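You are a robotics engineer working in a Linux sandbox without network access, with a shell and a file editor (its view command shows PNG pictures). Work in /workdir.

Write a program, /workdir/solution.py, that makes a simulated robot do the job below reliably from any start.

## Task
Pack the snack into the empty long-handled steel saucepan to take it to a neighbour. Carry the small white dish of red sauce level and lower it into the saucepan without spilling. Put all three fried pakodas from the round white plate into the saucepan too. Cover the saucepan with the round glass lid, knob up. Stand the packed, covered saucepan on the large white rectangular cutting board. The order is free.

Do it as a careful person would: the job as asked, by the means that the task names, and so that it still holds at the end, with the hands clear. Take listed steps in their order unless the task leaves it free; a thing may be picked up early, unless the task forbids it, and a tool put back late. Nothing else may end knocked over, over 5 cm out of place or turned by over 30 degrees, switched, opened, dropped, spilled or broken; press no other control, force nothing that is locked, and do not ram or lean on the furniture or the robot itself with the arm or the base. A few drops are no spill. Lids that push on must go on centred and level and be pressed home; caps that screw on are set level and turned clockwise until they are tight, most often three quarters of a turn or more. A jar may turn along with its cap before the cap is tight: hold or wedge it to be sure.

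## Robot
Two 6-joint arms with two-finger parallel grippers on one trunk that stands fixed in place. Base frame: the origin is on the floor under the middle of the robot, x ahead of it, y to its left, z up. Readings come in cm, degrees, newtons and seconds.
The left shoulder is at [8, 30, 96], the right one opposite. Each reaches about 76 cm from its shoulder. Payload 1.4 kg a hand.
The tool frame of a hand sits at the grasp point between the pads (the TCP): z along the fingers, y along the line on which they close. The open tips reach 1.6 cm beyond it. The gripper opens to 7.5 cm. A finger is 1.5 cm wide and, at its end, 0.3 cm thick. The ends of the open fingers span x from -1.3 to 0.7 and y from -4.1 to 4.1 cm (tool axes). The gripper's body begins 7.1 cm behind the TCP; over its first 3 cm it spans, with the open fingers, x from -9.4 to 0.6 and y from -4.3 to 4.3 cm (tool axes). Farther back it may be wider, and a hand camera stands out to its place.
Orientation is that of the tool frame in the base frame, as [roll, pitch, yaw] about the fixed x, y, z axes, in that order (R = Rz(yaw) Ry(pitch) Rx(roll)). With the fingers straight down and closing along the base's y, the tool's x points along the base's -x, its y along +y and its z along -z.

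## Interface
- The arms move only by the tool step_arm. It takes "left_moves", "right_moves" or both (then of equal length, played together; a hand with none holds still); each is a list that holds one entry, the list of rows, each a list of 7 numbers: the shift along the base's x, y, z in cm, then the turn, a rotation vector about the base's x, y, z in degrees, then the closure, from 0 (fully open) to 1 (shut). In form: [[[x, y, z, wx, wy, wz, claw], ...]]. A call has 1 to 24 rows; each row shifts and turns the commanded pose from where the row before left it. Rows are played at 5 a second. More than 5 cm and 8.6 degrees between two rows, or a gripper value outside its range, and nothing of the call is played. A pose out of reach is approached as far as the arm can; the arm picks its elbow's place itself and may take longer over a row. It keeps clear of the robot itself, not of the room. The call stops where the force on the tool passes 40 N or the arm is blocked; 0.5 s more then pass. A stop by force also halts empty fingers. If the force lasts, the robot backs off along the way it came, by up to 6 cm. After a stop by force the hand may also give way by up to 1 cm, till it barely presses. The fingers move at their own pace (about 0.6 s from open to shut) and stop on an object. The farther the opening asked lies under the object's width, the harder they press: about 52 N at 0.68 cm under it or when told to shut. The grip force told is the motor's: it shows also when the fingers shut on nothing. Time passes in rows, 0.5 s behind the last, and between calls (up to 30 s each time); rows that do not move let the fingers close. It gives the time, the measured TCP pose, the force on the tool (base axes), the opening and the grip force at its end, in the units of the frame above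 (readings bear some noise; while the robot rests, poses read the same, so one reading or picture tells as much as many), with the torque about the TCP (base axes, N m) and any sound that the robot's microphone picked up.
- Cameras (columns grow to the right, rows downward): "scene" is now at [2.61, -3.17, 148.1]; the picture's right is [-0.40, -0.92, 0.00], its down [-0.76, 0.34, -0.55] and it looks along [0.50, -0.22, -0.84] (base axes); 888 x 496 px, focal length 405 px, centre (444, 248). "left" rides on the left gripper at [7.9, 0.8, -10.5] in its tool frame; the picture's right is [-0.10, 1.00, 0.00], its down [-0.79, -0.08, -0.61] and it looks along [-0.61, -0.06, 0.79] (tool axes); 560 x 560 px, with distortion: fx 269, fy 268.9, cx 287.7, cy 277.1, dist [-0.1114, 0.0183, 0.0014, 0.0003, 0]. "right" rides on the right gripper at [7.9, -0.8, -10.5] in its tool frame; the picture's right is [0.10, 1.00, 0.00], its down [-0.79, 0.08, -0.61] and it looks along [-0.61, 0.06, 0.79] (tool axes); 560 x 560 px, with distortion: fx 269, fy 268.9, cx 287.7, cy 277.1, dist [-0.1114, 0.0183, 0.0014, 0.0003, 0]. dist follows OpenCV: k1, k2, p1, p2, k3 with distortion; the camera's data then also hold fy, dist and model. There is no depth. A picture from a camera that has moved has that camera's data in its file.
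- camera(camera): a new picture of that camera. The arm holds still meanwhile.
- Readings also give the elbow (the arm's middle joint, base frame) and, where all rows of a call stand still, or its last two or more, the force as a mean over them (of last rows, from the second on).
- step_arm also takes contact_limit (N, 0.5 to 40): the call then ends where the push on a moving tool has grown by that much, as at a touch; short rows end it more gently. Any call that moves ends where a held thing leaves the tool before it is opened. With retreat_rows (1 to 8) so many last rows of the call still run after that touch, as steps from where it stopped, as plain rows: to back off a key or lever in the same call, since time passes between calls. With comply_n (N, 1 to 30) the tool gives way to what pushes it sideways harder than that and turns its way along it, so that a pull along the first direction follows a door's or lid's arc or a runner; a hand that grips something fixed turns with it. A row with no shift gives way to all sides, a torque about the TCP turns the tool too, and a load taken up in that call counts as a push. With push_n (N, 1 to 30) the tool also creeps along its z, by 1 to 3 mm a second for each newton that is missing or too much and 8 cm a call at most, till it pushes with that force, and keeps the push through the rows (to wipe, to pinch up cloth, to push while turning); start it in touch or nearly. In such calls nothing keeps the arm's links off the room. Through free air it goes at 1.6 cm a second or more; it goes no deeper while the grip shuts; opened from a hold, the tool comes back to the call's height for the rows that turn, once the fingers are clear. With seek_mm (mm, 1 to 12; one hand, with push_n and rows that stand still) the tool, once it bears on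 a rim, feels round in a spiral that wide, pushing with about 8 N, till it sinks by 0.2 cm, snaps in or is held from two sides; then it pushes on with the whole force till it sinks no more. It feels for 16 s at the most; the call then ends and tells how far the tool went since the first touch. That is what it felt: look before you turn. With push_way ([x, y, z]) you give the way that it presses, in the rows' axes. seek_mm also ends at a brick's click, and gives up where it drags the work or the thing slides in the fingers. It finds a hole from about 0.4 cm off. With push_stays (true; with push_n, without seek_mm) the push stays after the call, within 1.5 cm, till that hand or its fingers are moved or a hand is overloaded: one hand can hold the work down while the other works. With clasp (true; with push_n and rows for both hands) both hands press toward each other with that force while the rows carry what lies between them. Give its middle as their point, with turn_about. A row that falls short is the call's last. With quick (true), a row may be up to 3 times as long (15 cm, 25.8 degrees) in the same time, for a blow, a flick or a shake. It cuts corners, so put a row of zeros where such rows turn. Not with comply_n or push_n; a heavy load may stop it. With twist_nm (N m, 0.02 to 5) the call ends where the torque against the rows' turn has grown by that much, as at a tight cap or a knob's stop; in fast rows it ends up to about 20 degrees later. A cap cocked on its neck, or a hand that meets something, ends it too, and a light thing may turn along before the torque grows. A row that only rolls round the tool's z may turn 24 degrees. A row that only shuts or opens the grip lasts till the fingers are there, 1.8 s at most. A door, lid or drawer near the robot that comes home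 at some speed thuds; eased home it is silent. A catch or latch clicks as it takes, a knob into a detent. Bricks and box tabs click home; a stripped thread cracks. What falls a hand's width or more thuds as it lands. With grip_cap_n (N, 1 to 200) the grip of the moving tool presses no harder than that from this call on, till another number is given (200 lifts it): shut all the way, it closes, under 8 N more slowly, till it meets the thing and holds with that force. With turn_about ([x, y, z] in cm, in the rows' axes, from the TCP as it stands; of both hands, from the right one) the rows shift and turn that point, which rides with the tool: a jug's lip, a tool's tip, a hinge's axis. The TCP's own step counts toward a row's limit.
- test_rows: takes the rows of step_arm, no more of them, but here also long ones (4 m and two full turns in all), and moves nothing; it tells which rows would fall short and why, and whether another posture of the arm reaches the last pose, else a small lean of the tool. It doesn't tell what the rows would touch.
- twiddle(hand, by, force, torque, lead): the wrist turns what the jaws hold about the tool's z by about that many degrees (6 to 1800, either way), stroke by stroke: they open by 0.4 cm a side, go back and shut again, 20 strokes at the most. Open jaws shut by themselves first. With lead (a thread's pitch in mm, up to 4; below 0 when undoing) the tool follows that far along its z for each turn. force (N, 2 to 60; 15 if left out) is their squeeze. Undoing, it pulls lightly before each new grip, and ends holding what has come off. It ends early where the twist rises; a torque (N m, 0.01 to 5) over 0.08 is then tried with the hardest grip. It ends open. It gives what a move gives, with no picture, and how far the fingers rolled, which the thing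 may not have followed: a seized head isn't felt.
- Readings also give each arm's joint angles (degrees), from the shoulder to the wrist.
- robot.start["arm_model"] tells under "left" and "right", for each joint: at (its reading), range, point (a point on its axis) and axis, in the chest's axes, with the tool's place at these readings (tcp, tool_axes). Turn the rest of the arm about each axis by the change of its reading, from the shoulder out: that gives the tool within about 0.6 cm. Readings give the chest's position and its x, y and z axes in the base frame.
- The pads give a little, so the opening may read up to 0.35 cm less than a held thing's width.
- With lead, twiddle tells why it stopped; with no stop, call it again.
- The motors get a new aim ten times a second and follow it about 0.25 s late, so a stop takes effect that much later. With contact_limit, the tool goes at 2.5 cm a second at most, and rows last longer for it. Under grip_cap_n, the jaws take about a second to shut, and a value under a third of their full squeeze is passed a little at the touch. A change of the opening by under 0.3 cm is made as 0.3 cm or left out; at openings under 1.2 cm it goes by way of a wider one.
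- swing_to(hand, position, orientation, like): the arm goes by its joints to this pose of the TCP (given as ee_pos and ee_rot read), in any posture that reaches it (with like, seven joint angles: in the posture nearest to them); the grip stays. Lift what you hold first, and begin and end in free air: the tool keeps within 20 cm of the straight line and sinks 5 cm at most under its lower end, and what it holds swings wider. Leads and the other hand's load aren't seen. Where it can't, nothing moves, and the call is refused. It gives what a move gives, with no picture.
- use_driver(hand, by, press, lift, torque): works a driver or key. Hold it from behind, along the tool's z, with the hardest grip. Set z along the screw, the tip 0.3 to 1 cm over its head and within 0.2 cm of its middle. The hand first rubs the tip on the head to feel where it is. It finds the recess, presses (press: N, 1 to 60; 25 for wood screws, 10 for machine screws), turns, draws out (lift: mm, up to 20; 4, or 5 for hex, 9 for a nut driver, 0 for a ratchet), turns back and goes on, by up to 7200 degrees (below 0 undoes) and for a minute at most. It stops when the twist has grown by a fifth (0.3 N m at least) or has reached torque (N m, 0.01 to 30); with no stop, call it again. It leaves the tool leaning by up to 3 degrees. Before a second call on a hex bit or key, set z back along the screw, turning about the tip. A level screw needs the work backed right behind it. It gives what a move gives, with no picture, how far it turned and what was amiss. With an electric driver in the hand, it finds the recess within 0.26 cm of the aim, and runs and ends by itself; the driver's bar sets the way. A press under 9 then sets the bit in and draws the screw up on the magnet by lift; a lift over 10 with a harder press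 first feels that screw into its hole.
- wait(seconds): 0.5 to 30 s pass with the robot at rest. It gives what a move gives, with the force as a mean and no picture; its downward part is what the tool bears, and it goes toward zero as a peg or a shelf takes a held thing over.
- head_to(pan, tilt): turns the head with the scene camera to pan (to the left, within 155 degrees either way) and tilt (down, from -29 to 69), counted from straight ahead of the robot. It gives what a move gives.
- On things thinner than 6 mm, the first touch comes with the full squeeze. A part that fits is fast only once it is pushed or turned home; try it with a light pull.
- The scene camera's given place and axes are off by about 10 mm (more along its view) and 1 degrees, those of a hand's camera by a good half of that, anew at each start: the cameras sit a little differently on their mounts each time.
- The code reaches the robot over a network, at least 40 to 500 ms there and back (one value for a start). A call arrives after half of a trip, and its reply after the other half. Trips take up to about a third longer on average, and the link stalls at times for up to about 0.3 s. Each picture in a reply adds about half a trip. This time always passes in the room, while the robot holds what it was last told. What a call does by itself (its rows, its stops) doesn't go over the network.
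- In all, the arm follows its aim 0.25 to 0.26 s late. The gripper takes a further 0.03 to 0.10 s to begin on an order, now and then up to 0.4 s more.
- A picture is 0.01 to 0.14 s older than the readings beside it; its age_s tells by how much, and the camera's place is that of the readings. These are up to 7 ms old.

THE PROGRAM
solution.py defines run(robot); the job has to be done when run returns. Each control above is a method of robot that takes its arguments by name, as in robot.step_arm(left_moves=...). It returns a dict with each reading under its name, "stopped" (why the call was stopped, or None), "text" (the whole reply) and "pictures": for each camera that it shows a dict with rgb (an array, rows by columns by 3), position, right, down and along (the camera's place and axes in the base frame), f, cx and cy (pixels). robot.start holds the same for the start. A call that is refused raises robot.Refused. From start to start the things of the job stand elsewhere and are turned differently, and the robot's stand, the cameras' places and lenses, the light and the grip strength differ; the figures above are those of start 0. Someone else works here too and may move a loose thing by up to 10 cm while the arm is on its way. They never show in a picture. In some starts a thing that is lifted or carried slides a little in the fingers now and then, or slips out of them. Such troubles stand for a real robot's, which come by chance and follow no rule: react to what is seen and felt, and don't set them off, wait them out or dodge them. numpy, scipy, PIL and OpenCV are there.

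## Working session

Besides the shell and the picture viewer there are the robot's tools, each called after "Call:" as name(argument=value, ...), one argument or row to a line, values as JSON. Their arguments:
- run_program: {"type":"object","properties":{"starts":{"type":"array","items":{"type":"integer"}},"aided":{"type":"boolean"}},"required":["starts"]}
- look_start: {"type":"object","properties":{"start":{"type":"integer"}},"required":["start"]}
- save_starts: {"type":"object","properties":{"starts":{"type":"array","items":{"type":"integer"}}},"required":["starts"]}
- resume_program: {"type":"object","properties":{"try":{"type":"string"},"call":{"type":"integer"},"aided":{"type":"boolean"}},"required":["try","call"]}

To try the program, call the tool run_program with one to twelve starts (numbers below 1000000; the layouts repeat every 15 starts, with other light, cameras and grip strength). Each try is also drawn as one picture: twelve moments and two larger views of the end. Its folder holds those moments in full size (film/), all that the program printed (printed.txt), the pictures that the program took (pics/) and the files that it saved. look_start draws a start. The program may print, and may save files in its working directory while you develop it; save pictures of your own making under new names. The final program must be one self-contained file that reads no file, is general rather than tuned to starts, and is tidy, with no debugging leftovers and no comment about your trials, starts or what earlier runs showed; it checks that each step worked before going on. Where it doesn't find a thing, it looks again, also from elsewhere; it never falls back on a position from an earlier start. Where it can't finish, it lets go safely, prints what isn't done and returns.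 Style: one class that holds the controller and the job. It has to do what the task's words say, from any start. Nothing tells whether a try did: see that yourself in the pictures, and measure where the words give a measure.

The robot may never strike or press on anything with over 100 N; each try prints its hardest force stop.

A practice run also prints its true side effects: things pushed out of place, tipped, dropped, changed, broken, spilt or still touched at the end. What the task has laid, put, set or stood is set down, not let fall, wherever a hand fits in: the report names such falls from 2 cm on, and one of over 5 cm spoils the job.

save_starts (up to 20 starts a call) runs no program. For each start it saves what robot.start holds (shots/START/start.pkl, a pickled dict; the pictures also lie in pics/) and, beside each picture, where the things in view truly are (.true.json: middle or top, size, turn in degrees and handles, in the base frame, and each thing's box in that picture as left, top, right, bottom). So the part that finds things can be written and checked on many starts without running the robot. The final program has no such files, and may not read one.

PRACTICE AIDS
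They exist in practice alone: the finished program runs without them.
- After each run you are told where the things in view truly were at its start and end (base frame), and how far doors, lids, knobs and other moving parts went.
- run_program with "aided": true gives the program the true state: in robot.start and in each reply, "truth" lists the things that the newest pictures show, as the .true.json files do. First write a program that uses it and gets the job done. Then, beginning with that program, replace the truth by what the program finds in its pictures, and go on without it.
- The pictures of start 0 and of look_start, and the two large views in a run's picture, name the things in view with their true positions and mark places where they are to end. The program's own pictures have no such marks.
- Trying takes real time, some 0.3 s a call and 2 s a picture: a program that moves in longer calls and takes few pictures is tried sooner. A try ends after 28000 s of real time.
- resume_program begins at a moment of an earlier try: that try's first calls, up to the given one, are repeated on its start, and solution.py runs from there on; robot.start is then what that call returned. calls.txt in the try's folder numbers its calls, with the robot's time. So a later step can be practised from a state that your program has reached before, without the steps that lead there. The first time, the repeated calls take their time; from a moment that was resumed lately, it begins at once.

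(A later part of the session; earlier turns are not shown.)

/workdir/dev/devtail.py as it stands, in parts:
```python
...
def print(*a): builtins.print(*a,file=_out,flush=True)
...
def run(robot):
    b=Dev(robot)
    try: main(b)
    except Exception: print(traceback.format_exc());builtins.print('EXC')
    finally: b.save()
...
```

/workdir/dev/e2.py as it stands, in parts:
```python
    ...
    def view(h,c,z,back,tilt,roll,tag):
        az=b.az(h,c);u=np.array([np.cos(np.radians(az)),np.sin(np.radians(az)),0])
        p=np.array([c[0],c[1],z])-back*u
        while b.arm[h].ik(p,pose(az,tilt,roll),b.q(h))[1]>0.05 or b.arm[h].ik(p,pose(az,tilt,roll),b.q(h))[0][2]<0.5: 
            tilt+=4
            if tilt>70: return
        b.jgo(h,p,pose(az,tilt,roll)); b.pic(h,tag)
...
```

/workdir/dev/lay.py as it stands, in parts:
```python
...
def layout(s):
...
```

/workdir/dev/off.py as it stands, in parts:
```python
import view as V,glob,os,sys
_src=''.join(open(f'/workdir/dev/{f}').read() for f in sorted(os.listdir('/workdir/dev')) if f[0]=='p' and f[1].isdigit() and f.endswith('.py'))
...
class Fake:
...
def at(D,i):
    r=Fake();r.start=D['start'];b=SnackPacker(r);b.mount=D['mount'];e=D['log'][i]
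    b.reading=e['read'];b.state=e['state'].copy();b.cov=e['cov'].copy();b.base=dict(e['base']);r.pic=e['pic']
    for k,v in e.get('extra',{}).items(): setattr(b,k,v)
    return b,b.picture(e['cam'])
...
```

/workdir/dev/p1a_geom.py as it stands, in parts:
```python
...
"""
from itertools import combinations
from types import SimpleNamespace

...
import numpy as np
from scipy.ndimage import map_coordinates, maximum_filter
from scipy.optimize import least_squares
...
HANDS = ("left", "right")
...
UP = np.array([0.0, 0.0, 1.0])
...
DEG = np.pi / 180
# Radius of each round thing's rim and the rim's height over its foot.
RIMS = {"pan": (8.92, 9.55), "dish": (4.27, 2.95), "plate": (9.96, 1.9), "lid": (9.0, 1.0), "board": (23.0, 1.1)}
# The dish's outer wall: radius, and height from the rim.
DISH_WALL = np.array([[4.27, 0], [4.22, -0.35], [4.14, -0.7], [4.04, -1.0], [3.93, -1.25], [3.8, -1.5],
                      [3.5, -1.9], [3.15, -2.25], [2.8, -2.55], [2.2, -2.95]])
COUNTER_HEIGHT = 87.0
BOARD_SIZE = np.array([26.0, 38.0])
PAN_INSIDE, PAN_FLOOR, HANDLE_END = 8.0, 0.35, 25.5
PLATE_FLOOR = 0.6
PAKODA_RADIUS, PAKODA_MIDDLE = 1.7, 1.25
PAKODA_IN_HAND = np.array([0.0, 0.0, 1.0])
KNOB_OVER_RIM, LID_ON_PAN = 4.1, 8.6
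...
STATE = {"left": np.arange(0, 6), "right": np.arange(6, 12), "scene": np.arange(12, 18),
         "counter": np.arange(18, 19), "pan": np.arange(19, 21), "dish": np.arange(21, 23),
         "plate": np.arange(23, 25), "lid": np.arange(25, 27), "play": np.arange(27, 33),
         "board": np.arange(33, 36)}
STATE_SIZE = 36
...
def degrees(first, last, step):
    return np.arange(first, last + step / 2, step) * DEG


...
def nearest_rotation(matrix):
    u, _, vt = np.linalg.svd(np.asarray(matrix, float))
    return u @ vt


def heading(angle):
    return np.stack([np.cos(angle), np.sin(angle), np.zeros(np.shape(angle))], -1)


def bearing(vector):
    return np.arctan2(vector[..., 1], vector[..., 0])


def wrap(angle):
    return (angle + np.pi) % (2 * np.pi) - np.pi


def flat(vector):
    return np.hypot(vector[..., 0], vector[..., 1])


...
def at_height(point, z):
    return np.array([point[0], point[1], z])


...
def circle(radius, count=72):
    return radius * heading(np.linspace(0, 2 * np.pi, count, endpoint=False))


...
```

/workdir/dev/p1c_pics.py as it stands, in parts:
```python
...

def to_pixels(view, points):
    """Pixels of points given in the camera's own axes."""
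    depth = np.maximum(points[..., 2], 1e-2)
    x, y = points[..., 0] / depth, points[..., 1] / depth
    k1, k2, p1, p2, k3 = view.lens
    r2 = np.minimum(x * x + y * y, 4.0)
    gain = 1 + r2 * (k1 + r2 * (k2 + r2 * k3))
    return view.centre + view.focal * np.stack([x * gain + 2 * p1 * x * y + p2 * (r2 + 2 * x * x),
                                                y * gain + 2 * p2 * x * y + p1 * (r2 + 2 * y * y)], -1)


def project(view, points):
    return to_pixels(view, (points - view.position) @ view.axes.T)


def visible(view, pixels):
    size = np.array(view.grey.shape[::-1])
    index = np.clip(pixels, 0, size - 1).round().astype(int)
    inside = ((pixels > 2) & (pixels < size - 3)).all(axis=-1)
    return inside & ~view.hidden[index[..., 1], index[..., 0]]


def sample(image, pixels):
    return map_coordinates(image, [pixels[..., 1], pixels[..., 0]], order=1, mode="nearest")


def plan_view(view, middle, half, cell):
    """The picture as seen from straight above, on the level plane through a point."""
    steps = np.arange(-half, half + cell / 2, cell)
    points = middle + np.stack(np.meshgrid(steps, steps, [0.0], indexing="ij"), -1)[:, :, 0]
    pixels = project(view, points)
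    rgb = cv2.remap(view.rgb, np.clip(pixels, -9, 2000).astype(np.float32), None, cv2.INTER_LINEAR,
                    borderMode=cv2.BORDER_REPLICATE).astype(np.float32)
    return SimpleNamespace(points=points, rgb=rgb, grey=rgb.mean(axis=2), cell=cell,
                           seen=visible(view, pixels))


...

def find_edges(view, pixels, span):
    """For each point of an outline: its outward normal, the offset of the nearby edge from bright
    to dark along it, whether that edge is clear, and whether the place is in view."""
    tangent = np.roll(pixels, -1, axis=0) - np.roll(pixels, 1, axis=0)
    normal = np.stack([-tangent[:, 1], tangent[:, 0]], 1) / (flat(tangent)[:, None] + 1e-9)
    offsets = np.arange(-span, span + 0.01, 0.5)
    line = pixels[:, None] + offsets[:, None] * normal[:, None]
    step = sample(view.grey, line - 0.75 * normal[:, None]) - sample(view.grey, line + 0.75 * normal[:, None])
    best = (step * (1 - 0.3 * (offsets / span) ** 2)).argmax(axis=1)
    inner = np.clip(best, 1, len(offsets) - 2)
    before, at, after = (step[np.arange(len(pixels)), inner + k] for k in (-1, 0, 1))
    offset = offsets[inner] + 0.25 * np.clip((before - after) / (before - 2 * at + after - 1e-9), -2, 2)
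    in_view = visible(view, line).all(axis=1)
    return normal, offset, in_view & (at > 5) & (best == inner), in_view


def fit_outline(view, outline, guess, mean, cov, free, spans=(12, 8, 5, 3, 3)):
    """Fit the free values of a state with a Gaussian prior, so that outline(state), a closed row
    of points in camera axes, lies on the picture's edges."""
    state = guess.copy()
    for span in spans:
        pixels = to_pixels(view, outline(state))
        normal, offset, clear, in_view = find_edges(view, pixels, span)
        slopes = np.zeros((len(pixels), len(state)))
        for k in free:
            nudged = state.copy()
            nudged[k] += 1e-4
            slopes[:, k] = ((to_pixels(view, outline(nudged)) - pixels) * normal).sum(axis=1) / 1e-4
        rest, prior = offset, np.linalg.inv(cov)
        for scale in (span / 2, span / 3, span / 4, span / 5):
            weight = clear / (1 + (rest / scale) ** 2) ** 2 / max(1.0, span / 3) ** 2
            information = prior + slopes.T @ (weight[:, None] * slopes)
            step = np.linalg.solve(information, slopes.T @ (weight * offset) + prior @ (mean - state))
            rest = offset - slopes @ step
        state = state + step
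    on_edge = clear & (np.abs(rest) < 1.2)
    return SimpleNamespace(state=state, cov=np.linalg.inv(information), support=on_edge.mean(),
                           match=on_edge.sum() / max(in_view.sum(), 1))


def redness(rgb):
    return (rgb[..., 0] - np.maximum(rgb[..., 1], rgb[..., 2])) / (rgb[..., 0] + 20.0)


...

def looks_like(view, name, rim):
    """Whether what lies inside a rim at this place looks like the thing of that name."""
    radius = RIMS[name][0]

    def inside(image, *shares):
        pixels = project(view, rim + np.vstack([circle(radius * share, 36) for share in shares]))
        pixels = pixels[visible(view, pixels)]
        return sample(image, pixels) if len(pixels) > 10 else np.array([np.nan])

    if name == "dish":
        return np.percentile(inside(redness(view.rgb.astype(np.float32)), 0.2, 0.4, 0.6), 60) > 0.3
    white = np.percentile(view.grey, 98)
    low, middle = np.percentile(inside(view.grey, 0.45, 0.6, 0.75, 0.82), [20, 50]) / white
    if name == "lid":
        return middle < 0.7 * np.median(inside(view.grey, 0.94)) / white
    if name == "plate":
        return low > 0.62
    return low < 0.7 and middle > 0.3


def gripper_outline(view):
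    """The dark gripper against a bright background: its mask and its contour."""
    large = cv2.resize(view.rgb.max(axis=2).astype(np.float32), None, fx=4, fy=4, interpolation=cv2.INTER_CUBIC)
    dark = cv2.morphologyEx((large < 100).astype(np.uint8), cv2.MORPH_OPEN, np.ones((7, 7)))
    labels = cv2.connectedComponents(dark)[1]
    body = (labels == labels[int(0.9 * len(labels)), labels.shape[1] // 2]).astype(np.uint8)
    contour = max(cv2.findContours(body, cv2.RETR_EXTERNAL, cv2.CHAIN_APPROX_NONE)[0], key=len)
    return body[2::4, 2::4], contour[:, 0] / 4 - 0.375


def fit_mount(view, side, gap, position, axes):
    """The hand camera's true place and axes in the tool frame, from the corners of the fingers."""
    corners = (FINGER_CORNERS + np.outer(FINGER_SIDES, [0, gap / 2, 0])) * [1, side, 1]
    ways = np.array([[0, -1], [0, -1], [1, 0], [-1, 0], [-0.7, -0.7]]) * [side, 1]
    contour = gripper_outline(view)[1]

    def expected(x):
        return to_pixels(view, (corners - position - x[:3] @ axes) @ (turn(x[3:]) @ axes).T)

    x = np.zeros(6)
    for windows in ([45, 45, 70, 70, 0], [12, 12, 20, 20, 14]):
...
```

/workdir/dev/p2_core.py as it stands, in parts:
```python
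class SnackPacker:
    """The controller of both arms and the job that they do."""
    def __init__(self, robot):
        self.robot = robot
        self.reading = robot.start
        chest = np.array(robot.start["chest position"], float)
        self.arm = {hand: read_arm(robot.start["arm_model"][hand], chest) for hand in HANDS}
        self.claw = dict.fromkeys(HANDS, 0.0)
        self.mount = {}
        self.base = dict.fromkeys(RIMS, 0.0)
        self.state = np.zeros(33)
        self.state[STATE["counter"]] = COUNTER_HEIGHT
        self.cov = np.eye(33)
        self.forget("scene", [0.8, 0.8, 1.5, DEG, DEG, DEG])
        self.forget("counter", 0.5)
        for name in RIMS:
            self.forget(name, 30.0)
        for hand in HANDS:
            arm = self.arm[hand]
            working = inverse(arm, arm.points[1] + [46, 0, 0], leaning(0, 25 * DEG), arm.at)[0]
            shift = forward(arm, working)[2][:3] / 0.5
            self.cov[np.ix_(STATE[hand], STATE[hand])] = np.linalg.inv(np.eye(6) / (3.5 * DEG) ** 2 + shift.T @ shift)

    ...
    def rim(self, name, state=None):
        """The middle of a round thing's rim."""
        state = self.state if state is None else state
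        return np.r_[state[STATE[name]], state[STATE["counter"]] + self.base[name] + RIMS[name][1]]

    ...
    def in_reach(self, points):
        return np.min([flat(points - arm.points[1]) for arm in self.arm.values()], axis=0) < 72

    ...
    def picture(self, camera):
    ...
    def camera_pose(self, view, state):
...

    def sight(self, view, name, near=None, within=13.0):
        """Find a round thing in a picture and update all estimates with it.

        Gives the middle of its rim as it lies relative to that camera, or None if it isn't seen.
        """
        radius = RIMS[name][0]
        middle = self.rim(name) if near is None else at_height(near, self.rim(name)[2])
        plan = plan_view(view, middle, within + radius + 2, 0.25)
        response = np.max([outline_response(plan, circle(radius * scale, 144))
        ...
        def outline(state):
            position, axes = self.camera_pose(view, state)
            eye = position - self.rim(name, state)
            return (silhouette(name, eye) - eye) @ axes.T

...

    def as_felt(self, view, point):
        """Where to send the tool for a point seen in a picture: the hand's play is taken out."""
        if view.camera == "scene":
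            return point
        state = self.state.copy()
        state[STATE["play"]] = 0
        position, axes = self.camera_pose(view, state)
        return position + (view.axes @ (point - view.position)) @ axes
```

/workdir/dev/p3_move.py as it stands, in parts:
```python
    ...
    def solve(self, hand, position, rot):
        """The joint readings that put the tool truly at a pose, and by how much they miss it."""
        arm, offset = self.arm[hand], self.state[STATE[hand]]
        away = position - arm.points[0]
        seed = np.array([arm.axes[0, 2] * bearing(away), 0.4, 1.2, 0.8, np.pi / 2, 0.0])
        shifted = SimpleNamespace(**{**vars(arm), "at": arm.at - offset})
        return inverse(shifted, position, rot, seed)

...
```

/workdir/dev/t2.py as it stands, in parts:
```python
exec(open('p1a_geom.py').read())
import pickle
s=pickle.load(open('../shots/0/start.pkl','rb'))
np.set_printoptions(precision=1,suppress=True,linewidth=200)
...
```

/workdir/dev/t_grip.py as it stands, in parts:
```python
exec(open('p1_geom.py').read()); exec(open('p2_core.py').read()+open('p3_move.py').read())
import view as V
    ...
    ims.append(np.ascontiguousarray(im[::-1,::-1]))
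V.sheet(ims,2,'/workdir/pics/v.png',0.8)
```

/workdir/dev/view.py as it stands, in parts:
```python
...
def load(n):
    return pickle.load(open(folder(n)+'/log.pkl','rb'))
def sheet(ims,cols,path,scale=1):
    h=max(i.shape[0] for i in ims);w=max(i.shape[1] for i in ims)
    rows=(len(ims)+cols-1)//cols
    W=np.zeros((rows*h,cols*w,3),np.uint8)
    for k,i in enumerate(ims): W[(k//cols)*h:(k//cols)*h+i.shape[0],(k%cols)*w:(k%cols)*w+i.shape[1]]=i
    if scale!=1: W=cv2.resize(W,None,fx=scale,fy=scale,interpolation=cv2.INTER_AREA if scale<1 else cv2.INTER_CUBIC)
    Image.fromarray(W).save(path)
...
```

```bash
cd /workdir/dev; cat > /tmp/new_head.txt <<'E'
# ---------------------------------------------------------------------------- pictures

def read_picture(picture):
    """A picture with its camera's data, and images in which each kind of thing stands out bright."""
    red, green, blue = np.moveaxis(cv2.GaussianBlur(picture["rgb"].astype(np.float32), (0, 0), 0.8), 2, 0)
    grey = (red + green + blue) / 3
    white = np.percentile(grey, 98)
    backdrop = cv2.morphologyEx((grey > 0.66 * white).astype(np.uint8), cv2.MORPH_OPEN, np.ones((11, 11)))
    backdrop = cv2.dilate(backdrop, np.ones((3, 3))) & (grey > 0.6 * white)
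    steel = cv2.GaussianBlur(grey * (1 - backdrop), (0, 0), 0.5)
    sauce = 150 * np.maximum(red - green - np.maximum(green - blue, 0), 0) / (red + 40)
    batter = (np.minimum(red, green) - blue - np.maximum(red - 1.25 * green, 0)) / (green + 40)
    return SimpleNamespace(rgb=picture["rgb"], grey=grey, white=white, hidden=np.zeros(grey.shape, bool),
                           image={"plate": grey, "board": grey, "pan": steel, "lid": steel, "dish": sauce,
                                  "pakoda": batter},
                           position=np.array(picture["position"], float),
                           axes=nearest_rotation([picture[k] for k in ("right", "down", "along")]),
                           focal=np.array([picture["f"], picture.get("fy", picture["f"])], float),
                           centre=np.array([picture["cx"], picture["cy"]], float),
                           lens=np.array(picture.get("dist", np.zeros(5)), float))


E
python3 - <<'E'
s=open('p1c_old.txt').read()
a=s[s.index('def to_pixels'):s.index('def plan_view')]
mid='''def plan_view(view, name, middle, half, cell):
    """A thing's image as seen from straight above, on the level plane through a point."""
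    steps = np.arange(-half, half + cell / 2, cell)
    points = middle + np.stack(np.meshgrid(steps, steps, [0.0], indexing="ij"), -1)[:, :, 0]
    pixels = project(view, points)
    image = cv2.remap(view.image[name], np.clip(pixels, -9, 2000).astype(np.float32), None, cv2.INTER_LINEAR,
                      borderMode=cv2.BORDER_REPLICATE)
    return SimpleNamespace(points=points, image=image, cell=cell, seen=visible(view, pixels))


def silhouette(name, eye, yaw=0.0):
    """The anticlockwise outline of a thing seen from a point, both relative to the middle of its rim.
    For the dish it is the outline of the sauce, as far as the rim leaves that in view."""
    if name == "board":
        sides = heading(yaw + np.repeat(np.arange(4), 18) * np.pi / 2)
        out, along = np.repeat(np.tile([BOARD_SIZE, BOARD_SIZE[::-1]], (2, 1)), 18, axis=0).T[..., None] / 2
        points = sides * out + np.cross(UP, sides) * (along - 2) * np.tile(np.linspace(-1, 1, 18), 4)[:, None]
        return points - RIMS[name][1] * UP * (((eye - points) * sides).sum(axis=1) > 0)[:, None]
    if name == "dish":
        points = circle(SAUCE_RADIUS) - SAUCE_DEPTH * UP
        points = points + (eye - points) * SAUCE_DEPTH / (max(eye[2], 0.5) + SAUCE_DEPTH)
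        return points * np.minimum(1, DISH_INSIDE / flat(points))[:, None]
    return circle(RIMS[name][0])


def outline_response(plan, outline):
    """How well a bright shape with this anticlockwise outline fits at each cell of a plan view."""
    smooth = cv2.GaussianBlur(plan.image, (0, 0), 0.35 / plan.cell)
    slope = np.array(np.gradient(smooth, plan.cell))
    slope *= plan.seen / (np.hypot(*slope) + 25)
    tangent = np.roll(outline, -1, axis=0) - np.roll(outline, 1, axis=0)
    inward = np.stack([-tangent[:, 1], tangent[:, 0]]) / flat(tangent)
    cells = np.round(outline[:, :2] / plan.cell).astype(int)
    half = np.abs(cells).max()
    response = 0
    for part, weight in zip(slope, inward):
        kernel = np.zeros((2 * half + 1, 2 * half + 1), np.float32)
        np.add.at(kernel, tuple((cells + half).T), weight / len(outline))
        response = response + cv2.filter2D(part, -1, kernel, borderType=cv2.BORDER_CONSTANT)
    return response


def peaks(response, spacing, least):
    """The cells of a response's local maxima, the highest first."""
    cells = np.argwhere((response == maximum_filter(response, spacing)) & (response > least))
    return [tuple(cell) for cell in cells[np.argsort(-response[tuple(cells.T)])]]


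'''
b=s[s.index('def find_edges'):s.index('def redness')]
b=b.replace('def find_edges(view, pixels, span)','def find_edges(view, name, pixels, span)').replace('''    step = sample(view.grey, line - 0.75 * normal[:, None]) - sample(view.grey, line + 0.75 * normal[:, None])
''','''    image = view.image[name]
    step = sample(image, line - 0.75 * normal[:, None]) - sample(image, line + 0.75 * normal[:, None])
''').replace('def fit_outline(view, outline, guess, mean, cov, free, spans=(12, 8, 5, 3, 3))','def fit_outline(view, name, outline, guess, mean, cov, free, spans)').replace('find_edges(view, pixels, span)\n        slopes','find_edges(view, name, pixels, span)\n        slopes')
c='''def looks_like(view, name, rim):
    """Whether what lies inside a rim at this place looks like the thing of that name."""
    def inside(image, *shares):
        pixels = project(view, rim + np.vstack([circle(RIMS[name][0] * share, 36) for share in shares]))
        pixels = pixels[visible(view, pixels)]
        return sample(image, pixels) if len(pixels) > 10 else np.array([np.nan])

    if name == "dish":
        return np.percentile(inside(view.image[name], 0.2, 0.4, 0.6), 70) > 35
    low, middle = np.percentile(inside(view.grey, 0.45, 0.6, 0.75, 0.82), [20, 50]) / view.white
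    if name == "lid":
        return middle < 0.8 * np.median(inside(view.grey, 0.94)) / view.white
    if name == "pan":
        return low < 0.7 and middle > 0.2
    return middle > 0.6


def find_handle(view, rim):
    """The bearing of the saucepan's handle, which shows as a pair of edges that run outward."""
    angles, radii = degrees(0, 359, 1), np.arange(12, HANDLE_END - 2, 0.5)[:, None, None]
    ways, sides = heading(angles), heading(angles + np.pi / 2)
    edges = []
    for side in (-1, 1):
        pixels = [project(view, rim - HANDLE_DROP * UP + radii * ways + side * offset * sides)
                  for offset in np.arange(0.4, 1.9, 0.25)]
        grey = np.array([sample(view.grey, part) * visible(view, part) for part in pixels])
        edges.append(np.abs(grey[2:] - grey[:-2]).max(axis=0) * visible(view, pixels[-1]))
    weaker = np.minimum(*edges)
    score = gaussian_filter1d((weaker / (weaker + 25)).mean(axis=0), 1.5, mode="wrap")
    return angles[score.argmax()] if score.max() > 0.3 else None, score


def find_pakodas(view, middle, radius):
    """The middles of the pakodas that lie within a radius of a point, at that point's height."""
    plan = plan_view(view, "pakoda", middle, radius + 4, 0.15)
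    ground = np.percentile(plan.image[plan.seen], 30) if plan.seen.any() else 0
    batter = ((plan.image > ground + BATTER) & plan.seen).astype(np.float32)
    batter = cv2.morphologyEx(batter, cv2.MORPH_CLOSE, np.ones((5, 5)))
    response = cv2.GaussianBlur(batter, (0, 0), 0.9 / plan.cell) * (flat(plan.points - middle) < radius + 1)
    found = []
    for cell in peaks(response, int(2.4 / plan.cell), 0.5):
        if flat(plan.points[cell] - middle) < radius and all(flat(plan.points[cell] - other) > 2.4 for other in found):
            found.append(plan.points[cell])
    return found


'''
open('p1c_pics.py','w').write(open('/tmp/new_head.txt').read()+a+mid+b+c+open('/tmp/tail.txt').read())
g=open('p1a_geom.py').read()
i=g.index("# The dish's outer wall");j=g.index('COUNTER_HEIGHT')
g=g[:i]+'DISH_INSIDE, SAUCE_RADIUS, SAUCE_DEPTH = 3.95, 3.55, 0.9\n'+g[j:]
g=g.replace('PAN_INSIDE, PAN_FLOOR, HANDLE_END = 8.0, 0.35, 25.5','PAN_INSIDE, PAN_FLOOR, HANDLE_END, HANDLE_DROP = 8.0, 0.35, 25.5, 0.8').replace('from scipy.ndimage import map','from scipy.ndimage import gaussian_filter1d, map').replace('from itertools import combinations\n','').replace('"board": (23.0, 1.1)','"board": (13.0, 1.1)').replace('PAKODA_IN_HAND','BATTER = 0.12\nPAKODA_IN_HAND')
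open('p1a_geom.py','w').write(g)
E
cat > t3.py <<'E'
exec(open('p1a_geom.py').read()+open('p1c_pics.py').read())
import pickle,view as V
L=pickle.load(open('known_views.pkl','rb'))
views=[]
for t in L[0]:
    v=read_picture(t[0]);v.position=np.array(t[1]);v.axes=np.array(t[2]);c=np.array(t[4]['dip dish']['centre'][:2]+[89.95]);views.append((v,c))
n=len(views)
def px(x,k):
    global DISH_INSIDE,SAUCE_RADIUS,SAUCE_DEPTH
    DISH_INSIDE,SAUCE_RADIUS,SAUCE_DEPTH=x[:3];v,c=views[k];c=c+np.r_[x[3+2*k:5+2*k],0]
    return project(v,c+silhouette('dish',v.position-c))
x=np.r_[3.95,3.55,.9,np.zeros(2*n)]
for span in (10,6,4,3):
    obs=[]
    for k in range(n):
        p=px(x,k);nn,o,cl,_=find_edges(views[k][0],'dish',p,span);obs.append((p+nn*o[:,None],nn,cl))
    f=least_squares(lambda x:np.r_[np.concatenate([((px(x,k)-t)*nn).sum(1)[cl] for k,(t,nn,cl) in enumerate(obs)]),x[3:]/.03],x,loss='soft_l1');x=f.x
    print(x[:3].round(2),np.median(np.abs(f.fun)).round(2),[int(o[2].sum()) for o in obs])
print(x[3:].round(2));print([int(np.degrees(np.arctan2((v.position-c)[2],flat(v.position-c)))) for v,c in views])
E
python3 t3.py
```

```text
[3.87 3.57 1.14] 0.23 [72, 72, 72, 72, 72, 72, 72, 72, 72, 72, 72, 72, 72, 72, 72]
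[3.86 3.57 1.15] 0.22 [72, 72, 72, 72, 72, 72, 72, 72, 72, 72, 72, 72, 72, 72, 72]
[3.86 3.57 1.15] 0.22 [72, 72, 72, 72, 72, 72, 72, 72, 72, 72, 72, 72, 72, 72, 72]
[3.86 3.57 1.15] 0.22 [72, 72, 72, 72, 72, 72, 72, 72, 72, 72, 72, 72, 72, 72, 72]
[-0.01 -0.06 -0.   -0.02  0.04 -0.04  0.08  0.05  0.01 -0.03  0.09 -0.08
  0.02 -0.09  0.   -0.04  0.08 -0.02 -0.04 -0.02 -0.03 -0.02 -0.03  0.04
 -0.05 -0.01 -0.03 -0.03 -0.01  0.02]
[41, 52, 55, 43, 53, 55, 41, 52, 55, 41, 51, 55, 39, 50, 49]
```

```bash
cd /workdir/dev; sed -i 's/DISH_INSIDE, SAUCE_RADIUS, SAUCE_DEPTH = .*/DISH_INSIDE, SAUCE_RADIUS, SAUCE_DEPTH = 3.86, 3.57, 1.15/' p1a_geom.py
python3 - <<'E'
s=open('p2_core.py').read()
s=s.replace('np.zeros(33)','np.zeros(STATE_SIZE)').replace('np.eye(33)','np.eye(STATE_SIZE)')
s=s.replace('''        self.base = dict.fromkeys(RIMS, 0.0)
''','''        self.base = dict.fromkeys(RIMS, 0.0)
        self.handle = None
        self.pakodas = []
        self.held = None
''')
s=s.replace('''        """The middle of a round thing's rim."""
        state = self.state if state is None else state
        return np.r_[state[STATE[name]], ''','''        """The middle of a thing's rim."""
        state = self.state if state is None else state
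        return np.r_[state[STATE[name][:2]], ''')
s=s.replace('axis=0) < 72','axis=0) < 78')
i=s.index('    def sight(');j=s.index('    def as_felt(')
s=s[:i]+'''    def candidates(self, view, name, near, within):
        """Values of a thing's state at which its outline shows in a picture, the best first."""
        middle, cell = at_height(near, self.rim(name)[2]), 0.5 if name == "board" else 0.25
        if name == "board":
            shapes = [(silhouette(name, np.zeros(3), yaw), [yaw]) for yaw in degrees(-85, 90, 5)]
        else:
            middle -= SAUCE_DEPTH * UP * (name == "dish")
            radius = SAUCE_RADIUS - 0.2 if name == "dish" else RIMS[name][0]
            shapes = [(circle(radius * scale, 144), []) for scale in (0.92, 0.96, 1.0, 1.04, 1.08)]
        plan = plan_view(view, name, middle, within + flat(shapes[-1][0]).max() + 2, cell)
        responses = np.array([outline_response(plan, outline) for outline, _ in shapes])
        response = responses.max(axis=0) * (flat(plan.points - middle) < within) * self.in_reach(plan.points)
        return [np.r_[plan.points[cell][:2], shapes[responses[:, cell[0], cell[1]].argmax()][1]]
                for cell in peaks(response, int(2 / plan.cell), 0.08)[:40] if looks_like(view, name, plan.points[cell])]

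    def sight(self, view, name, near=None, within=13.0):
        """Find a thing in a picture and update all estimates with it.

        Gives the middle of its rim as it lies relative to that camera, or None if it isn't seen.
        """
        index = STATE[name]
        free = np.r_[STATE[view.camera], STATE["counter"], index, STATE["play"][:6 * (view.camera in HANDS)]]
        spans = (6, 4, 3, 2) if view.camera == "scene" else (12, 8, 5, 3, 3)

        def outline(state):
            position, axes = self.camera_pose(view, state)
            eye = position - self.rim(name, state)
            return (silhouette(name, eye, *state[index[2:]]) - eye) @ axes.T

        loose = self.cov.copy()
        loose[index, :] = loose[:, index] = 0
        loose[index, index] = 100.0
        fits = []
        for place in self.candidates(view, name, self.rim(name) if near is None else near, within)[:4]:
            guess = self.state.copy()
            guess[index] = place
            fits.append(fit_outline(view, name, outline, guess, guess, loose, free, spans))
        view.fits = fits
        fits = [fit for fit in fits if fit.support > 0.33 and fit.match > 0.5]
        if not fits:
            return None
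        fit = max(fits, key=lambda fit: fit.support)
        jump = fit.state[index] - self.state[index]
        spread = (fit.cov + self.cov)[np.ix_(index, index)]
        if flat(jump) < 3 and jump @ np.linalg.solve(spread, jump) < 3 * len(index):
            self.cov[index[:2], index[:2]] += 0.1 ** 2
            fit = fit_outline(view, name, outline, fit.state, self.state, self.cov, free, (3, 3))
        self.state, self.cov = fit.state, fit.cov
        view.fit = fit
        view.position, view.axes = self.camera_pose(view, self.state)
        return self.as_felt(view, self.rim(name))

'''+s[j:]
open('p2_core.py','w').write(s)
o=open('off.py').read()
o=o.replace("b.state=e['state'].copy();b.cov=e['cov'].copy();b.base=dict(e['base'])","n=len(e['state']);b.state[:n]=e['state'];b.cov[:n,:n]=e['cov'];b.base.update(e['base'])")
open('off.py','w').write(o)
E
cat > t_head.py <<'E'
exec(open('off.py').read())
import pickle,lay,time
P=[(s,pickle.load(open(f'../shots/{s}/start.pkl','rb'))) for s in range(15)]
P=[(s,st,st['pictures']['scene']) for s,st in P]
for n in ('4:0','4:2','4:5','4:7','4:8','4:14','5:0','5:2','5:7','5:8','6:5'):
    D=V.load(n);P.append((int(n.split(':')[1]),P[0][1],[e for e in D['log'] if e['cam']=='scene'][0]['pic']))
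for s,st,pic in P:
    r=Fake();r.start=st;r.pic=pic;b=SnackPacker(r);v=b.picture('scene');l=lay.layout(s);out=[s];t=time.time()
    for n in ('plate','board','pan','dish','lid'):
        c=b.sight(v,n,[52,-10],60);out.append(n+' '+('NONE'+str([(round(f.support,2),round(f.match,2)) for f in v.fits]) if c is None else f'{v.fit.support:.2f}'))
    out.append([round(float(flat(b.rim(n)[:2]-l[n])),1) for n in ('plate','board','pan','dish','lid')]);out.append(round(b.state[35]/DEG,1))
    a,sc=find_handle(v,b.rim('pan'));k=np.abs(wrap(np.arange(360)*DEG-l['handle']*DEG))
    out.append(f"h {sc[k<.07].max():.2f} {sc[k>.2].max():.2f} {wrap(sc.argmax()*DEG-l['handle']*DEG)/DEG:.0f}")
    out.append(len(find_pakodas(v,at_height(b.rim('plate'),b.counter+1.85),9)));out.append(len(find_pakodas(v,at_height([52,0],b.counter+1.85),35)))
    print(*out,f'{time.time()-t:.1f}s')
E
python3 t_head.py
```

```text
0 plate 0.94 board 0.82 pan 0.69 dish 1.00 lid NONE[(np.float64(0.15), np.float64(0.15)), (np.float64(0.14), np.float64(0.14)), (np.float64(0.24), np.float64(0.24)), (np.float64(0.36), np.float64(0.36))] [1.0, 1.1, 1.1, 1.1, 65.1] -0.3 h 0.61 0.33 0 22 145 10.5s
1 plate 1.00 board 0.72 pan 0.62 dish 1.00 lid NONE[(np.float64(0.32), np.float64(0.32)), (np.float64(0.33), np.float64(0.33)), (np.float64(0.07), np.float64(0.07)), (np.float64(0.31), np.float64(0.31))] [1.0, 1.6, 1.1, 1.2, 66.6] 1.2 h 0.66 0.35 2 22 130 12.8s
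2 plate 0.76 board 0.94 pan 0.85 dish 0.71 lid 0.62 [1.1, 1.0, 0.9, 0.9, 1.4] 0.8 h 0.71 0.29 1 12 147 12.2s
3 plate 0.97 board 0.83 pan 0.64 dish 1.00 lid NONE[(np.float64(0.26), np.float64(0.26)), (np.float64(0.22), np.float64(0.22)), (np.float64(0.08), np.float64(0.08)), (np.float64(0.26), np.float64(0.26))] [0.5, 0.9, 0.5, 0.7, 65.6] 0.7 h 0.61 0.36 1 22 137 12.4s
4 plate 1.00 board 0.74 pan 0.78 dish 1.00 lid 1.00 [1.3, 0.7, 1.2, 1.1, 0.8] 0.9 h 0.45 0.33 0 22 123 8.8s
5 plate 0.97 board 0.72 pan 0.71 dish 0.94 lid NONE[(np.float64(0.1), np.float64(0.1)), (np.float64(0.21), np.float64(0.21))] [2.6, 3.4, 2.6, 2.8, 56.9] 0.8 h 0.47 0.29 -1 23 131 10.4s
6 plate 1.00 board 0.67 pan 0.71 dish 0.74 lid NONE[(np.float64(0.42), np.float64(0.42)), (np.float64(0.25), np.float64(0.25)), (np.float64(0.21), np.float64(0.21)), (np.float64(0.07), np.float64(0.07))] [1.1, 2.8, 1.7, 1.3, 69.3] -0.5 h 0.45 0.34 -1 22 132 9.9s
7 plate 1.00 board 0.61 pan 0.64 dish 1.00 lid NONE[(np.float64(0.31), np.float64(0.31)), (np.float64(0.26), np.float64(0.26)), (np.float64(0.19), np.float64(0.19))] [0.4, 1.2, 0.6, 0.5, 67.7] -0.8 h 0.48 0.33 -1 23 127 11.6s
8 plate 0.97 board 0.71 pan 0.88 dish 1.00 lid NONE[(np.float64(0.32), np.float64(0.32)), (np.float64(0.29), np.float64(0.31)), (np.float64(0.21), np.float64(0.21)), (np.float64(0.33), np.float64(0.33))] [1.5, 1.8, 1.4, 1.5, 66.1] 0.5 h 0.38 0.39 33 22 108 7.0s
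9 plate 0.96 board 0.78 pan 0.69 dish 1.00 lid NONE[(np.float64(0.32), np.float64(0.32)), (np.float64(0.25), np.float64(0.25)), (np.float64(0.25), np.float64(0.25)), (np.float64(0.24), np.float64(0.24))] [1.6, 1.7, 1.2, 1.7, 56.9] -1.1 h 0.67 0.35 -1 22 113 7.9s
10 plate 0.89 board 0.74 pan 0.75 dish 0.71 lid NONE[(np.float64(0.22), np.float64(0.22)), (np.float64(0.33), np.float64(0.33)), (np.float64(0.24), np.float64(0.24)), (np.float64(0.21), np.float64(0.21))] [27.7, 2.2, 2.5, 3.1, 71.7] -0.4 h 0.45 0.27 0 2 151 11.7s
11 plate 0.56 board 0.90 pan 0.81 dish 0.78 lid NONE[(np.float64(0.42), np.float64(0.42)), (np.float64(0.26), np.float64(0.26)), (np.float64(0.33), np.float64(0.33)), (np.float64(0.38), np.float64(0.38))] [1.4, 1.4, 1.2, 1.4, 63.8] -0.5 h 0.68 0.28 -1 15 135 8.9s
12 plate 1.00 board 0.83 pan 0.86 dish 1.00 lid NONE[(np.float64(0.4), np.float64(0.4)), (np.float64(0.21), np.float64(0.21)), (np.float64(0.11), np.float64(0.11)), (np.float64(0.15), np.float64(0.15))] [2.0, 1.8, 2.2, 2.0, 64.7] 0.1 h 0.56 0.34 0 22 138 11.5s
13 plate 0.82 board 0.78 pan 0.68 dish 0.99 lid NONE[(np.float64(0.47), np.float64(0.47)), (np.float64(0.32), np.float64(0.32)), (np.float64(0.11), np.float64(0.11)), (np.float64(0.17), np.float64(0.17))] [1.1, 1.4, 1.4, 1.1, 59.6] 0.1 h 0.65 0.36 0 19 146 11.5s
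14 plate 0.82 board 0.76 pan 0.68 dish 1.00 lid NONE[(np.float64(0.24), np.float64(0.24)), (np.float64(0.38), np.float64(0.38)), (np.float64(0.32), np.float64(0.32)), (np.float64(0.21), np.float64(0.21))] [1.2, 1.0, 1.3, 1.3, 56.0] 0.5 h 0.55 0.29 0 19 143 16.9s
0 plate 1.00 board 0.92 pan NONE[(np.float64(0.24), np.float64(0.24)), (np.float64(0.42), np.float64(0.42)), (np.float64(0.31), np.float64(0.31)), (np.float64(0.11), np.float64(0.11))] dish 1.00 lid 1.00 [1.2, 1.1, 46.0, 1.1, 1.0] -0.2 h 0.00 0.28 -156 23 140 15.4s
2 plate 1.00 board 0.93 pan 0.68 dish 0.68 lid 1.00 [1.1, 0.7, 0.9, 0.9, 1.2] 0.8 h 0.71 0.30 2 23 162 21.4s
5 plate 1.00 board 0.76 pan NONE[(np.float64(0.28), np.float64(0.28)), (np.float64(0.4), np.float64(0.4)), (np.float64(0.31), np.float64(0.31)), (np.float64(0.36), np.float64(0.36))] dish 0.99 lid 0.90 [2.5, 3.0, 47.3, 2.5, 2.8] 0.3 h 0.07 0.30 14 23 140 15.0s
7 plate 1.00 board 0.86 pan 0.64 dish 1.00 lid 0.99 [0.8, 0.3, 0.5, 0.7, 0.4] -0.1 h 0.46 0.34 -1 23 147 16.2s
8 plate 1.00 board 0.67 pan NONE[(np.float64(0.35), np.float64(0.35)), (np.float64(0.42), np.float64(0.42)), (np.float64(0.43), np.float64(0.43)), (np.float64(0.24), np.float64(0.24))] dish 1.00 lid 1.00 [1.3, 1.1, 47.3, 1.3, 1.0] 0.2 h 0.09 0.26 15 23 138 12.0s
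14 plate 1.00 board 0.89 pan NONE[(np.float64(0.29), np.float64(0.29)), (np.float64(0.46), np.float64(0.46)), (np.float64(0.19), np.float64(0.19)), (np.float64(0.38), np.float64(0.38))] dish 1.00 lid 1.00 [1.1, 0.6, 45.2, 1.1, 0.5] 0.5 h 0.00 0.27 -127 23 162 13.0s
0 plate 1.00 board 0.93 pan NONE[(np.float64(0.32), np.float64(0.32)), (np.float64(0.39), np.float64(0.39)), (np.float64(0.36), np.float64(0.36)), (np.float64(0.11), np.float64(0.11))] dish 1.00 lid 1.00 [1.2, 1.1, 46.0, 1.2, 0.9] -0.2 h 0.00 0.28 -156 22 143 14.2s
2 plate 1.00 board 0.94 pan 0.71 dish 0.69 lid 1.00 [1.1, 0.7, 1.0, 0.9, 1.2] 0.8 h 0.71 0.31 2 23 162 14.3s
7 plate 1.00 board 0.89 pan 0.60 dish 1.00 lid 0.97 [0.6, 0.3, 0.4, 0.5, 0.4] -0.1 h 0.47 0.34 0 22 143 12.8s
8 plate 1.00 board 0.74 pan NONE[(np.float64(0.33), np.float64(0.33)), (np.float64(0.42), np.float64(0.42)), (np.float64(0.35), np.float64(0.35)), (np.float64(0.24), np.float64(0.24))] dish 1.00 lid 1.00 [1.3, 1.2, 47.3, 1.4, 1.1] -0.2 h 0.09 0.26 15 23 131 15.4s
5 plate 1.00 board 0.75 pan NONE[(np.float64(0.24), np.float64(0.24)), (np.float64(0.42), np.float64(0.42)), (np.float64(0.19), np.float64(0.19)), (np.float64(0.26), np.float64(0.26))] dish 1.00 lid 0.96 [2.4, 2.9, 47.3, 2.5, 2.7] 0.2 h 0.08 0.29 14 22 144 13.4s
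```

```bash
cd /workdir/dev; cat > t4.py <<'E'
exec(open('off.py').read())
import time
ims=[]
for n,i in (('5:8',4),('4:0',6)):
    D=V.load(n);v=read_picture(D['log'][i]['pic'])
    for im in (v.rgb,np.repeat(v.image['pan'][...,None],3,2),np.repeat((v.image['pakoda'][...,None]+.3)*255,3,2)):
        ims.append(cv2.resize(np.clip(im,0,255).astype(np.uint8)[100:300,230:560],None,fx=1.8,fy=1.8,interpolation=cv2.INTER_CUBIC))
V.sheet(ims,3,'/workdir/pics/v.png')
r=Fake();r.start=pickle.load(open('../shots/0/start.pkl','rb'));r.pic=D['log'][i]['pic'];b=SnackPacker(r);v=b.picture('scene')
import cProfile,pstats
cProfile.run("[b.sight(v,n,[52,-10],60) for n in ('plate','board','pan','dish','lid')]",'/tmp/p');pstats.Stats('/tmp/p').sort_stats('tottime').print_stats(6)
E
sed -i 's/^import view as V,glob,os,sys/import view as V,glob,os,sys,pickle/' off.py; python3 t4.py | tail -14; uptime
```

```text
         152356 function calls in 4.009 seconds

   Ordered by: internal time
   List reduced from 227 to 6 due to restriction <6>

   ncalls  tottime  percall  cumtime  percall filename:lineno(function)
      112    1.954    0.017    1.954    0.017 {filter2D}
      904    0.250    0.000    0.278    0.000 <string>:282(to_pixels)
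       56    0.227    0.004    2.365    0.042 <string>:333(outline_response)
      188    0.107    0.001    0.107    0.001 <string>:108(flat)
     2044    0.087    0.000    0.087    0.000 {method 'reduce' of 'numpy.ufunc' objects}


 10:06:42 up  2:17,  0 users,  load average: 0.80, 0.67, 0.32
```

View /workdir/pics/v.png

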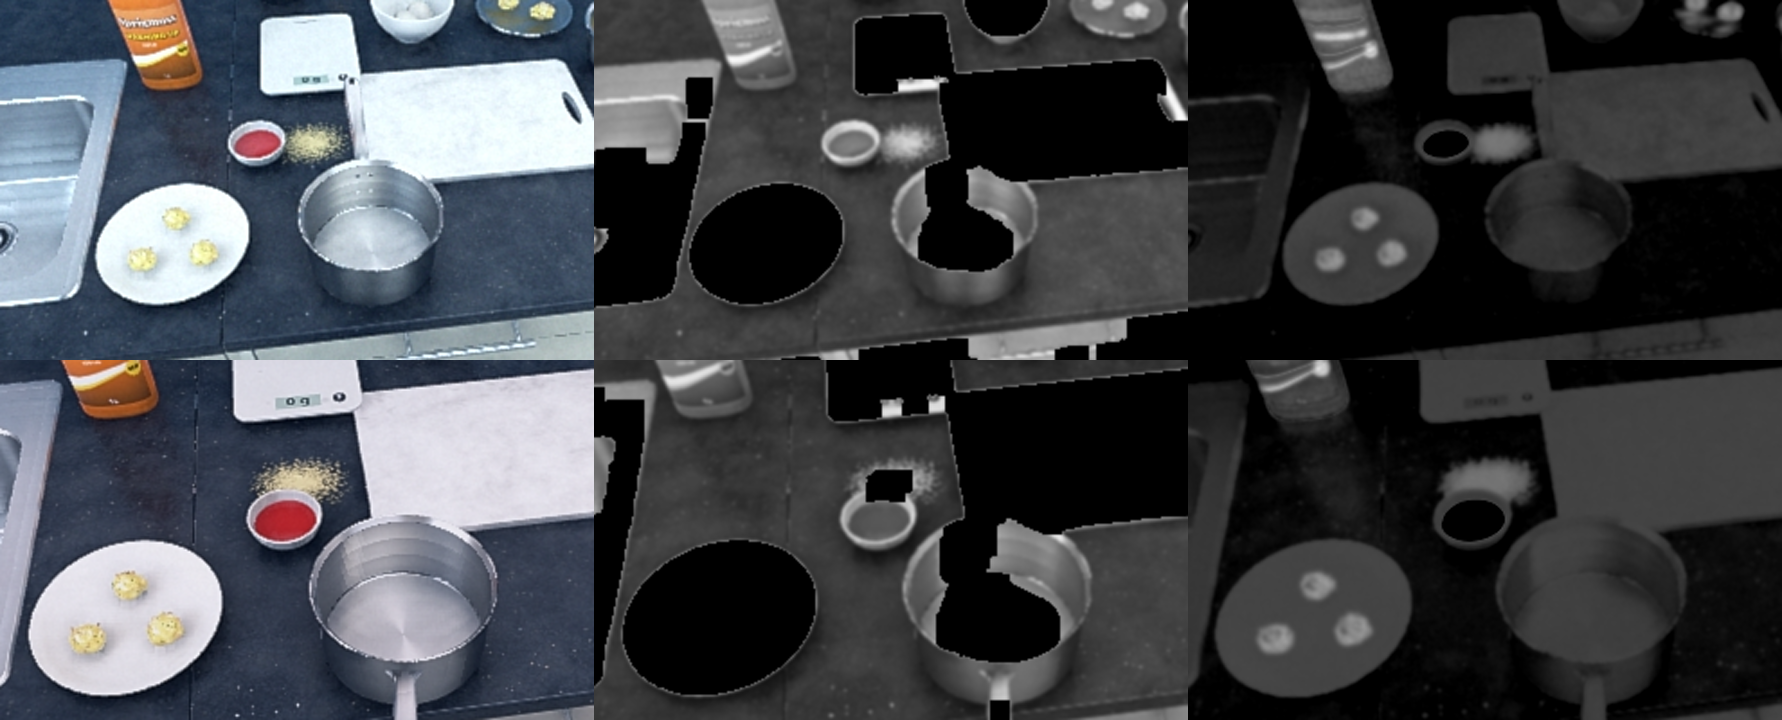

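```bash
cd /workdir/dev; python3 - <<'E'
s=open('p1c_pics.py').read()
i=s.index('    red, green, blue =');j=s.index('                           position=np.array')
s=s[:i]+'''    rgb = cv2.GaussianBlur(picture["rgb"].astype(np.float32), (0, 0), 0.8)
    grey = rgb.mean(axis=2)
    white = np.percentile(grey, 98)
    cast = np.median(rgb[(grey > 0.7 * white) & (grey <= 0.95 * white)], axis=0)
    red, green, blue = np.moveaxis(rgb * cast.mean() / cast, 2, 0)
    sauce = 150 * np.maximum(red - green - np.maximum(green - blue, 0), 0) / (red + 40)
    batter = (np.minimum(red, green) - blue - np.maximum(red - 1.25 * green, 0)) / (green + 40)
    return SimpleNamespace(rgb=picture["rgb"], grey=grey, white=white, hidden=np.zeros(grey.shape, bool),
                           coloured={"dish": sauce, "pakoda": batter},
'''+s[j:]
s=s.replace('and images in which each kind of thing stands out bright','and images in which the sauce and the batter stand out bright')
s=s.replace('view.image[name], np.clip(pixels, -9, 2000).astype(np.float32), None, cv2.INTER_LINEAR,\n                      borderMode','view.coloured.get(name, view.grey), np.clip(pixels, -9, 2000).astype(np.float32), None,\n                      cv2.INTER_LINEAR, borderMode')
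s=s.replace('inside(view.image[name], 0.2','inside(view.coloured[name], 0.2')
i=s.index('def outline_response');j=s.index('def peaks')
s=s[:i]+'''def outline_responses(plan, outlines):
    """For each outline, how well the edges of a plan view run along it when it lies at each cell."""
    down, across = np.gradient(cv2.GaussianBlur(plan.image, (0, 0), 0.25 / plan.cell), plan.cell)
    spectrum = fft2((down + 1j * across) ** 2 * plan.seen / (down ** 2 + across ** 2 + 20 ** 2))
    responses = []
    for outline in outlines:
        normals = -np.exp(2j * bearing(np.roll(outline, -1, axis=0) - np.roll(outline, 1, axis=0)))
        kernel = np.zeros(spectrum.shape, np.complex64)
        np.add.at(kernel, tuple(np.round(outline[:, :2] / plan.cell).astype(int).T), normals / len(outline))
        responses.append(ifft2(spectrum * fft2(kernel).conj()).real)
    return np.array(responses)


'''+s[j:]
s=s.replace('''    image = view.image[name]
    step = sample(image, line - 0.75 * normal[:, None]) - sample(image, line + 0.75 * normal[:, None])
''','''    image = view.coloured.get(name, view.grey)
    step = sample(image, line - 0.75 * normal[:, None]) - sample(image, line + 0.75 * normal[:, None])
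    if name in ("pan", "lid"):
        beyond = np.min([sample(image, line + out * normal[:, None]) for out in (1.5, 4, 7)], axis=0)
        step = np.where(beyond > 0.62 * view.white, np.abs(step), step)
''').replace('''to dark along it, whether that edge is clear, and whether the place is in view."""''','''to dark along it, whether that edge is clear, and whether the place is in view. Before
    something white, steel may be the darker side."""''')
s=s.replace('''    ground = np.percentile(plan.image[plan.seen], 30) if plan.seen.any() else 0
    batter = ((plan.image > ground + BATTER)''','''    batter = ((plan.image > BATTER)''')
s=s.replace('''    steps = np.arange(-half, half + cell / 2, cell)
''','''    count = next_fast_len(int(2 * half / cell))
    steps = (np.arange(count) - count / 2) * cell
''')
open('p1c_pics.py','w').write(s)
g=open('p1a_geom.py').read().replace('from scipy.ndimage','from scipy.fft import fft2, ifft2, next_fast_len\nfrom scipy.ndimage');open('p1a_geom.py','w').write(g)
c=open('p2_core.py').read()
c=c.replace('np.array([outline_response(plan, outline) for outline, _ in shapes])','outline_responses(plan, [outline for outline, _ in shapes])')
open('p2_core.py','w').write(c)
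E
sed -i "s/(round(f.support,2),round(f.match,2))/int(f.support*100)/" t_head.py; OMP_NUM_THREADS=1 python3 t_head.py
```

```text
0 plate 0.94 board 0.82 pan 0.94 dish 1.00 lid NONE[33, 20, 18, 27] [1.0, 1.0, 1.1, 1.1, 65.1] -0.3 h 0.61 0.33 0 3 4 1.6s
1 plate 1.00 board 0.72 pan 0.92 dish 1.00 lid NONE[30, 23, 30] [1.0, 1.6, 1.1, 1.2, 66.6] 1.2 h 0.65 0.36 2 3 4 1.4s
2 plate 0.76 board 0.94 pan 0.90 dish 0.71 lid 0.62 [1.1, 1.0, 0.9, 0.9, 1.4] 0.7 h 0.71 0.29 1 2 3 1.4s
3 plate 0.97 board 0.83 pan 0.90 dish 1.00 lid NONE[34, 16, 41, 29] [0.5, 1.0, 0.5, 0.7, 65.6] 0.7 h 0.61 0.36 1 3 4 1.4s
4 plate 1.00 board 0.74 pan 0.92 dish 1.00 lid 0.99 [1.3, 0.8, 1.1, 1.1, 0.9] 1.0 h 0.45 0.33 0 3 4 1.4s
5 plate 0.97 board 0.72 pan 0.94 dish 0.94 lid NONE[29, 31, 18, 30] [2.6, 3.4, 2.6, 2.7, 56.9] 0.7 h 0.47 0.29 0 3 4 1.5s
6 plate 1.00 board 0.68 pan 0.72 dish 0.76 lid NONE[31, 23, 41] [1.1, 2.6, 1.5, 1.2, 69.3] -0.0 h 0.45 0.33 -1 3 4 2.3s
7 plate 1.00 board 0.61 pan 0.85 dish 1.00 lid NONE[29, 37, 22, 36] [0.4, 1.2, 0.5, 0.5, 67.7] -0.8 h 0.48 0.32 -1 3 4 1.6s
8 plate 0.97 board 0.71 pan 0.88 dish 1.00 lid NONE[37, 25, 20, 19] [1.6, 1.8, 1.4, 1.5, 66.1] 0.5 h 0.38 0.39 33 3 4 2.0s
9 plate 0.96 board 0.78 pan 0.96 dish 1.00 lid NONE[34, 29, 30, 25] [1.6, 1.7, 1.2, 1.7, 56.9] -1.1 h 0.67 0.34 -1 3 4 2.6s
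10 plate 0.89 board 0.74 pan 0.65 dish 0.69 lid NONE[31, 23, 26, 25] [27.8, 2.2, 2.2, 3.0, 71.7] -0.4 h 0.45 0.26 -1 0 4 1.8s
11 plate 0.56 board 0.90 pan 0.96 dish 0.78 lid NONE[41, 33, 18, 36] [1.4, 1.4, 1.1, 1.3, 63.8] -0.6 h 0.68 0.28 -1 3 4 1.7s
12 plate 1.00 board 0.83 pan 0.96 dish 1.00 lid NONE[33, 31, 36, 41] [1.9, 1.8, 2.1, 1.9, 64.7] 0.1 h 0.56 0.34 0 3 4 2.0s
13 plate 0.82 board 0.78 pan 0.90 dish 1.00 lid NONE[33, 47, 23, 23] [1.0, 1.3, 1.3, 1.0, 59.6] 0.0 h 0.65 0.36 0 3 4 1.8s
14 plate 0.82 board 0.81 pan 0.92 dish 1.00 lid NONE[16, 20, 43, 33] [1.2, 0.9, 1.1, 1.2, 56.0] 0.5 h 0.55 0.29 0 3 4 1.4s
0 plate 1.00 board 0.92 pan 0.89 dish 1.00 lid 0.99 [1.1, 1.1, 1.0, 1.1, 1.0] -0.2 h 0.64 0.34 0 3 4 1.3s
2 plate 1.00 board 0.93 pan 0.82 dish 0.68 lid 0.99 [1.0, 0.7, 0.9, 0.9, 1.2] 0.8 h 0.71 0.31 1 3 4 1.3s
5 plate 1.00 board 0.76 pan 0.89 dish 0.99 lid 0.86 [2.5, 3.1, 2.5, 2.6, 2.8] 0.3 h 0.45 0.31 -1 3 4 1.3s
7 plate 1.00 board 0.86 pan 0.86 dish 1.00 lid 0.97 [0.8, 0.3, 0.5, 0.7, 0.3] -0.2 h 0.47 0.33 -1 3 4 1.3s
8 plate 1.00 board 0.69 pan 0.89 dish 1.00 lid 1.00 [1.4, 1.5, 1.2, 1.4, 1.3] -0.2 h 0.36 0.43 34 3 4 1.3s
14 plate 1.00 board 0.89 pan 0.89 dish 1.00 lid 1.00 [1.1, 0.6, 1.0, 1.1, 0.6] 0.5 h 0.53 0.35 1 3 4 1.7s
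0 plate 1.00 board 0.93 pan 0.90 dish 1.00 lid 1.00 [1.2, 1.1, 1.0, 1.2, 1.0] -0.2 h 0.62 0.35 0 3 4 1.3s
2 plate 1.00 board 0.94 pan 0.90 dish 0.69 lid 1.00 [1.1, 0.7, 0.9, 0.9, 1.2] 0.8 h 0.71 0.31 2 3 4 1.7s
7 plate 1.00 board 0.88 pan 0.76 dish 1.00 lid 0.94 [0.6, 0.3, 0.3, 0.5, 0.3] -0.1 h 0.47 0.33 0 3 4 2.3s
8 plate 1.00 board 0.75 pan 0.89 dish 1.00 lid 1.00 [1.3, 1.3, 1.2, 1.4, 1.2] -0.2 h 0.37 0.43 34 3 4 2.2s
5 plate 1.00 board 0.75 pan 0.89 dish 1.00 lid 0.94 [2.4, 2.9, 2.4, 2.4, 2.7] 0.2 h 0.43 0.31 -1 3 4 1.7s
```

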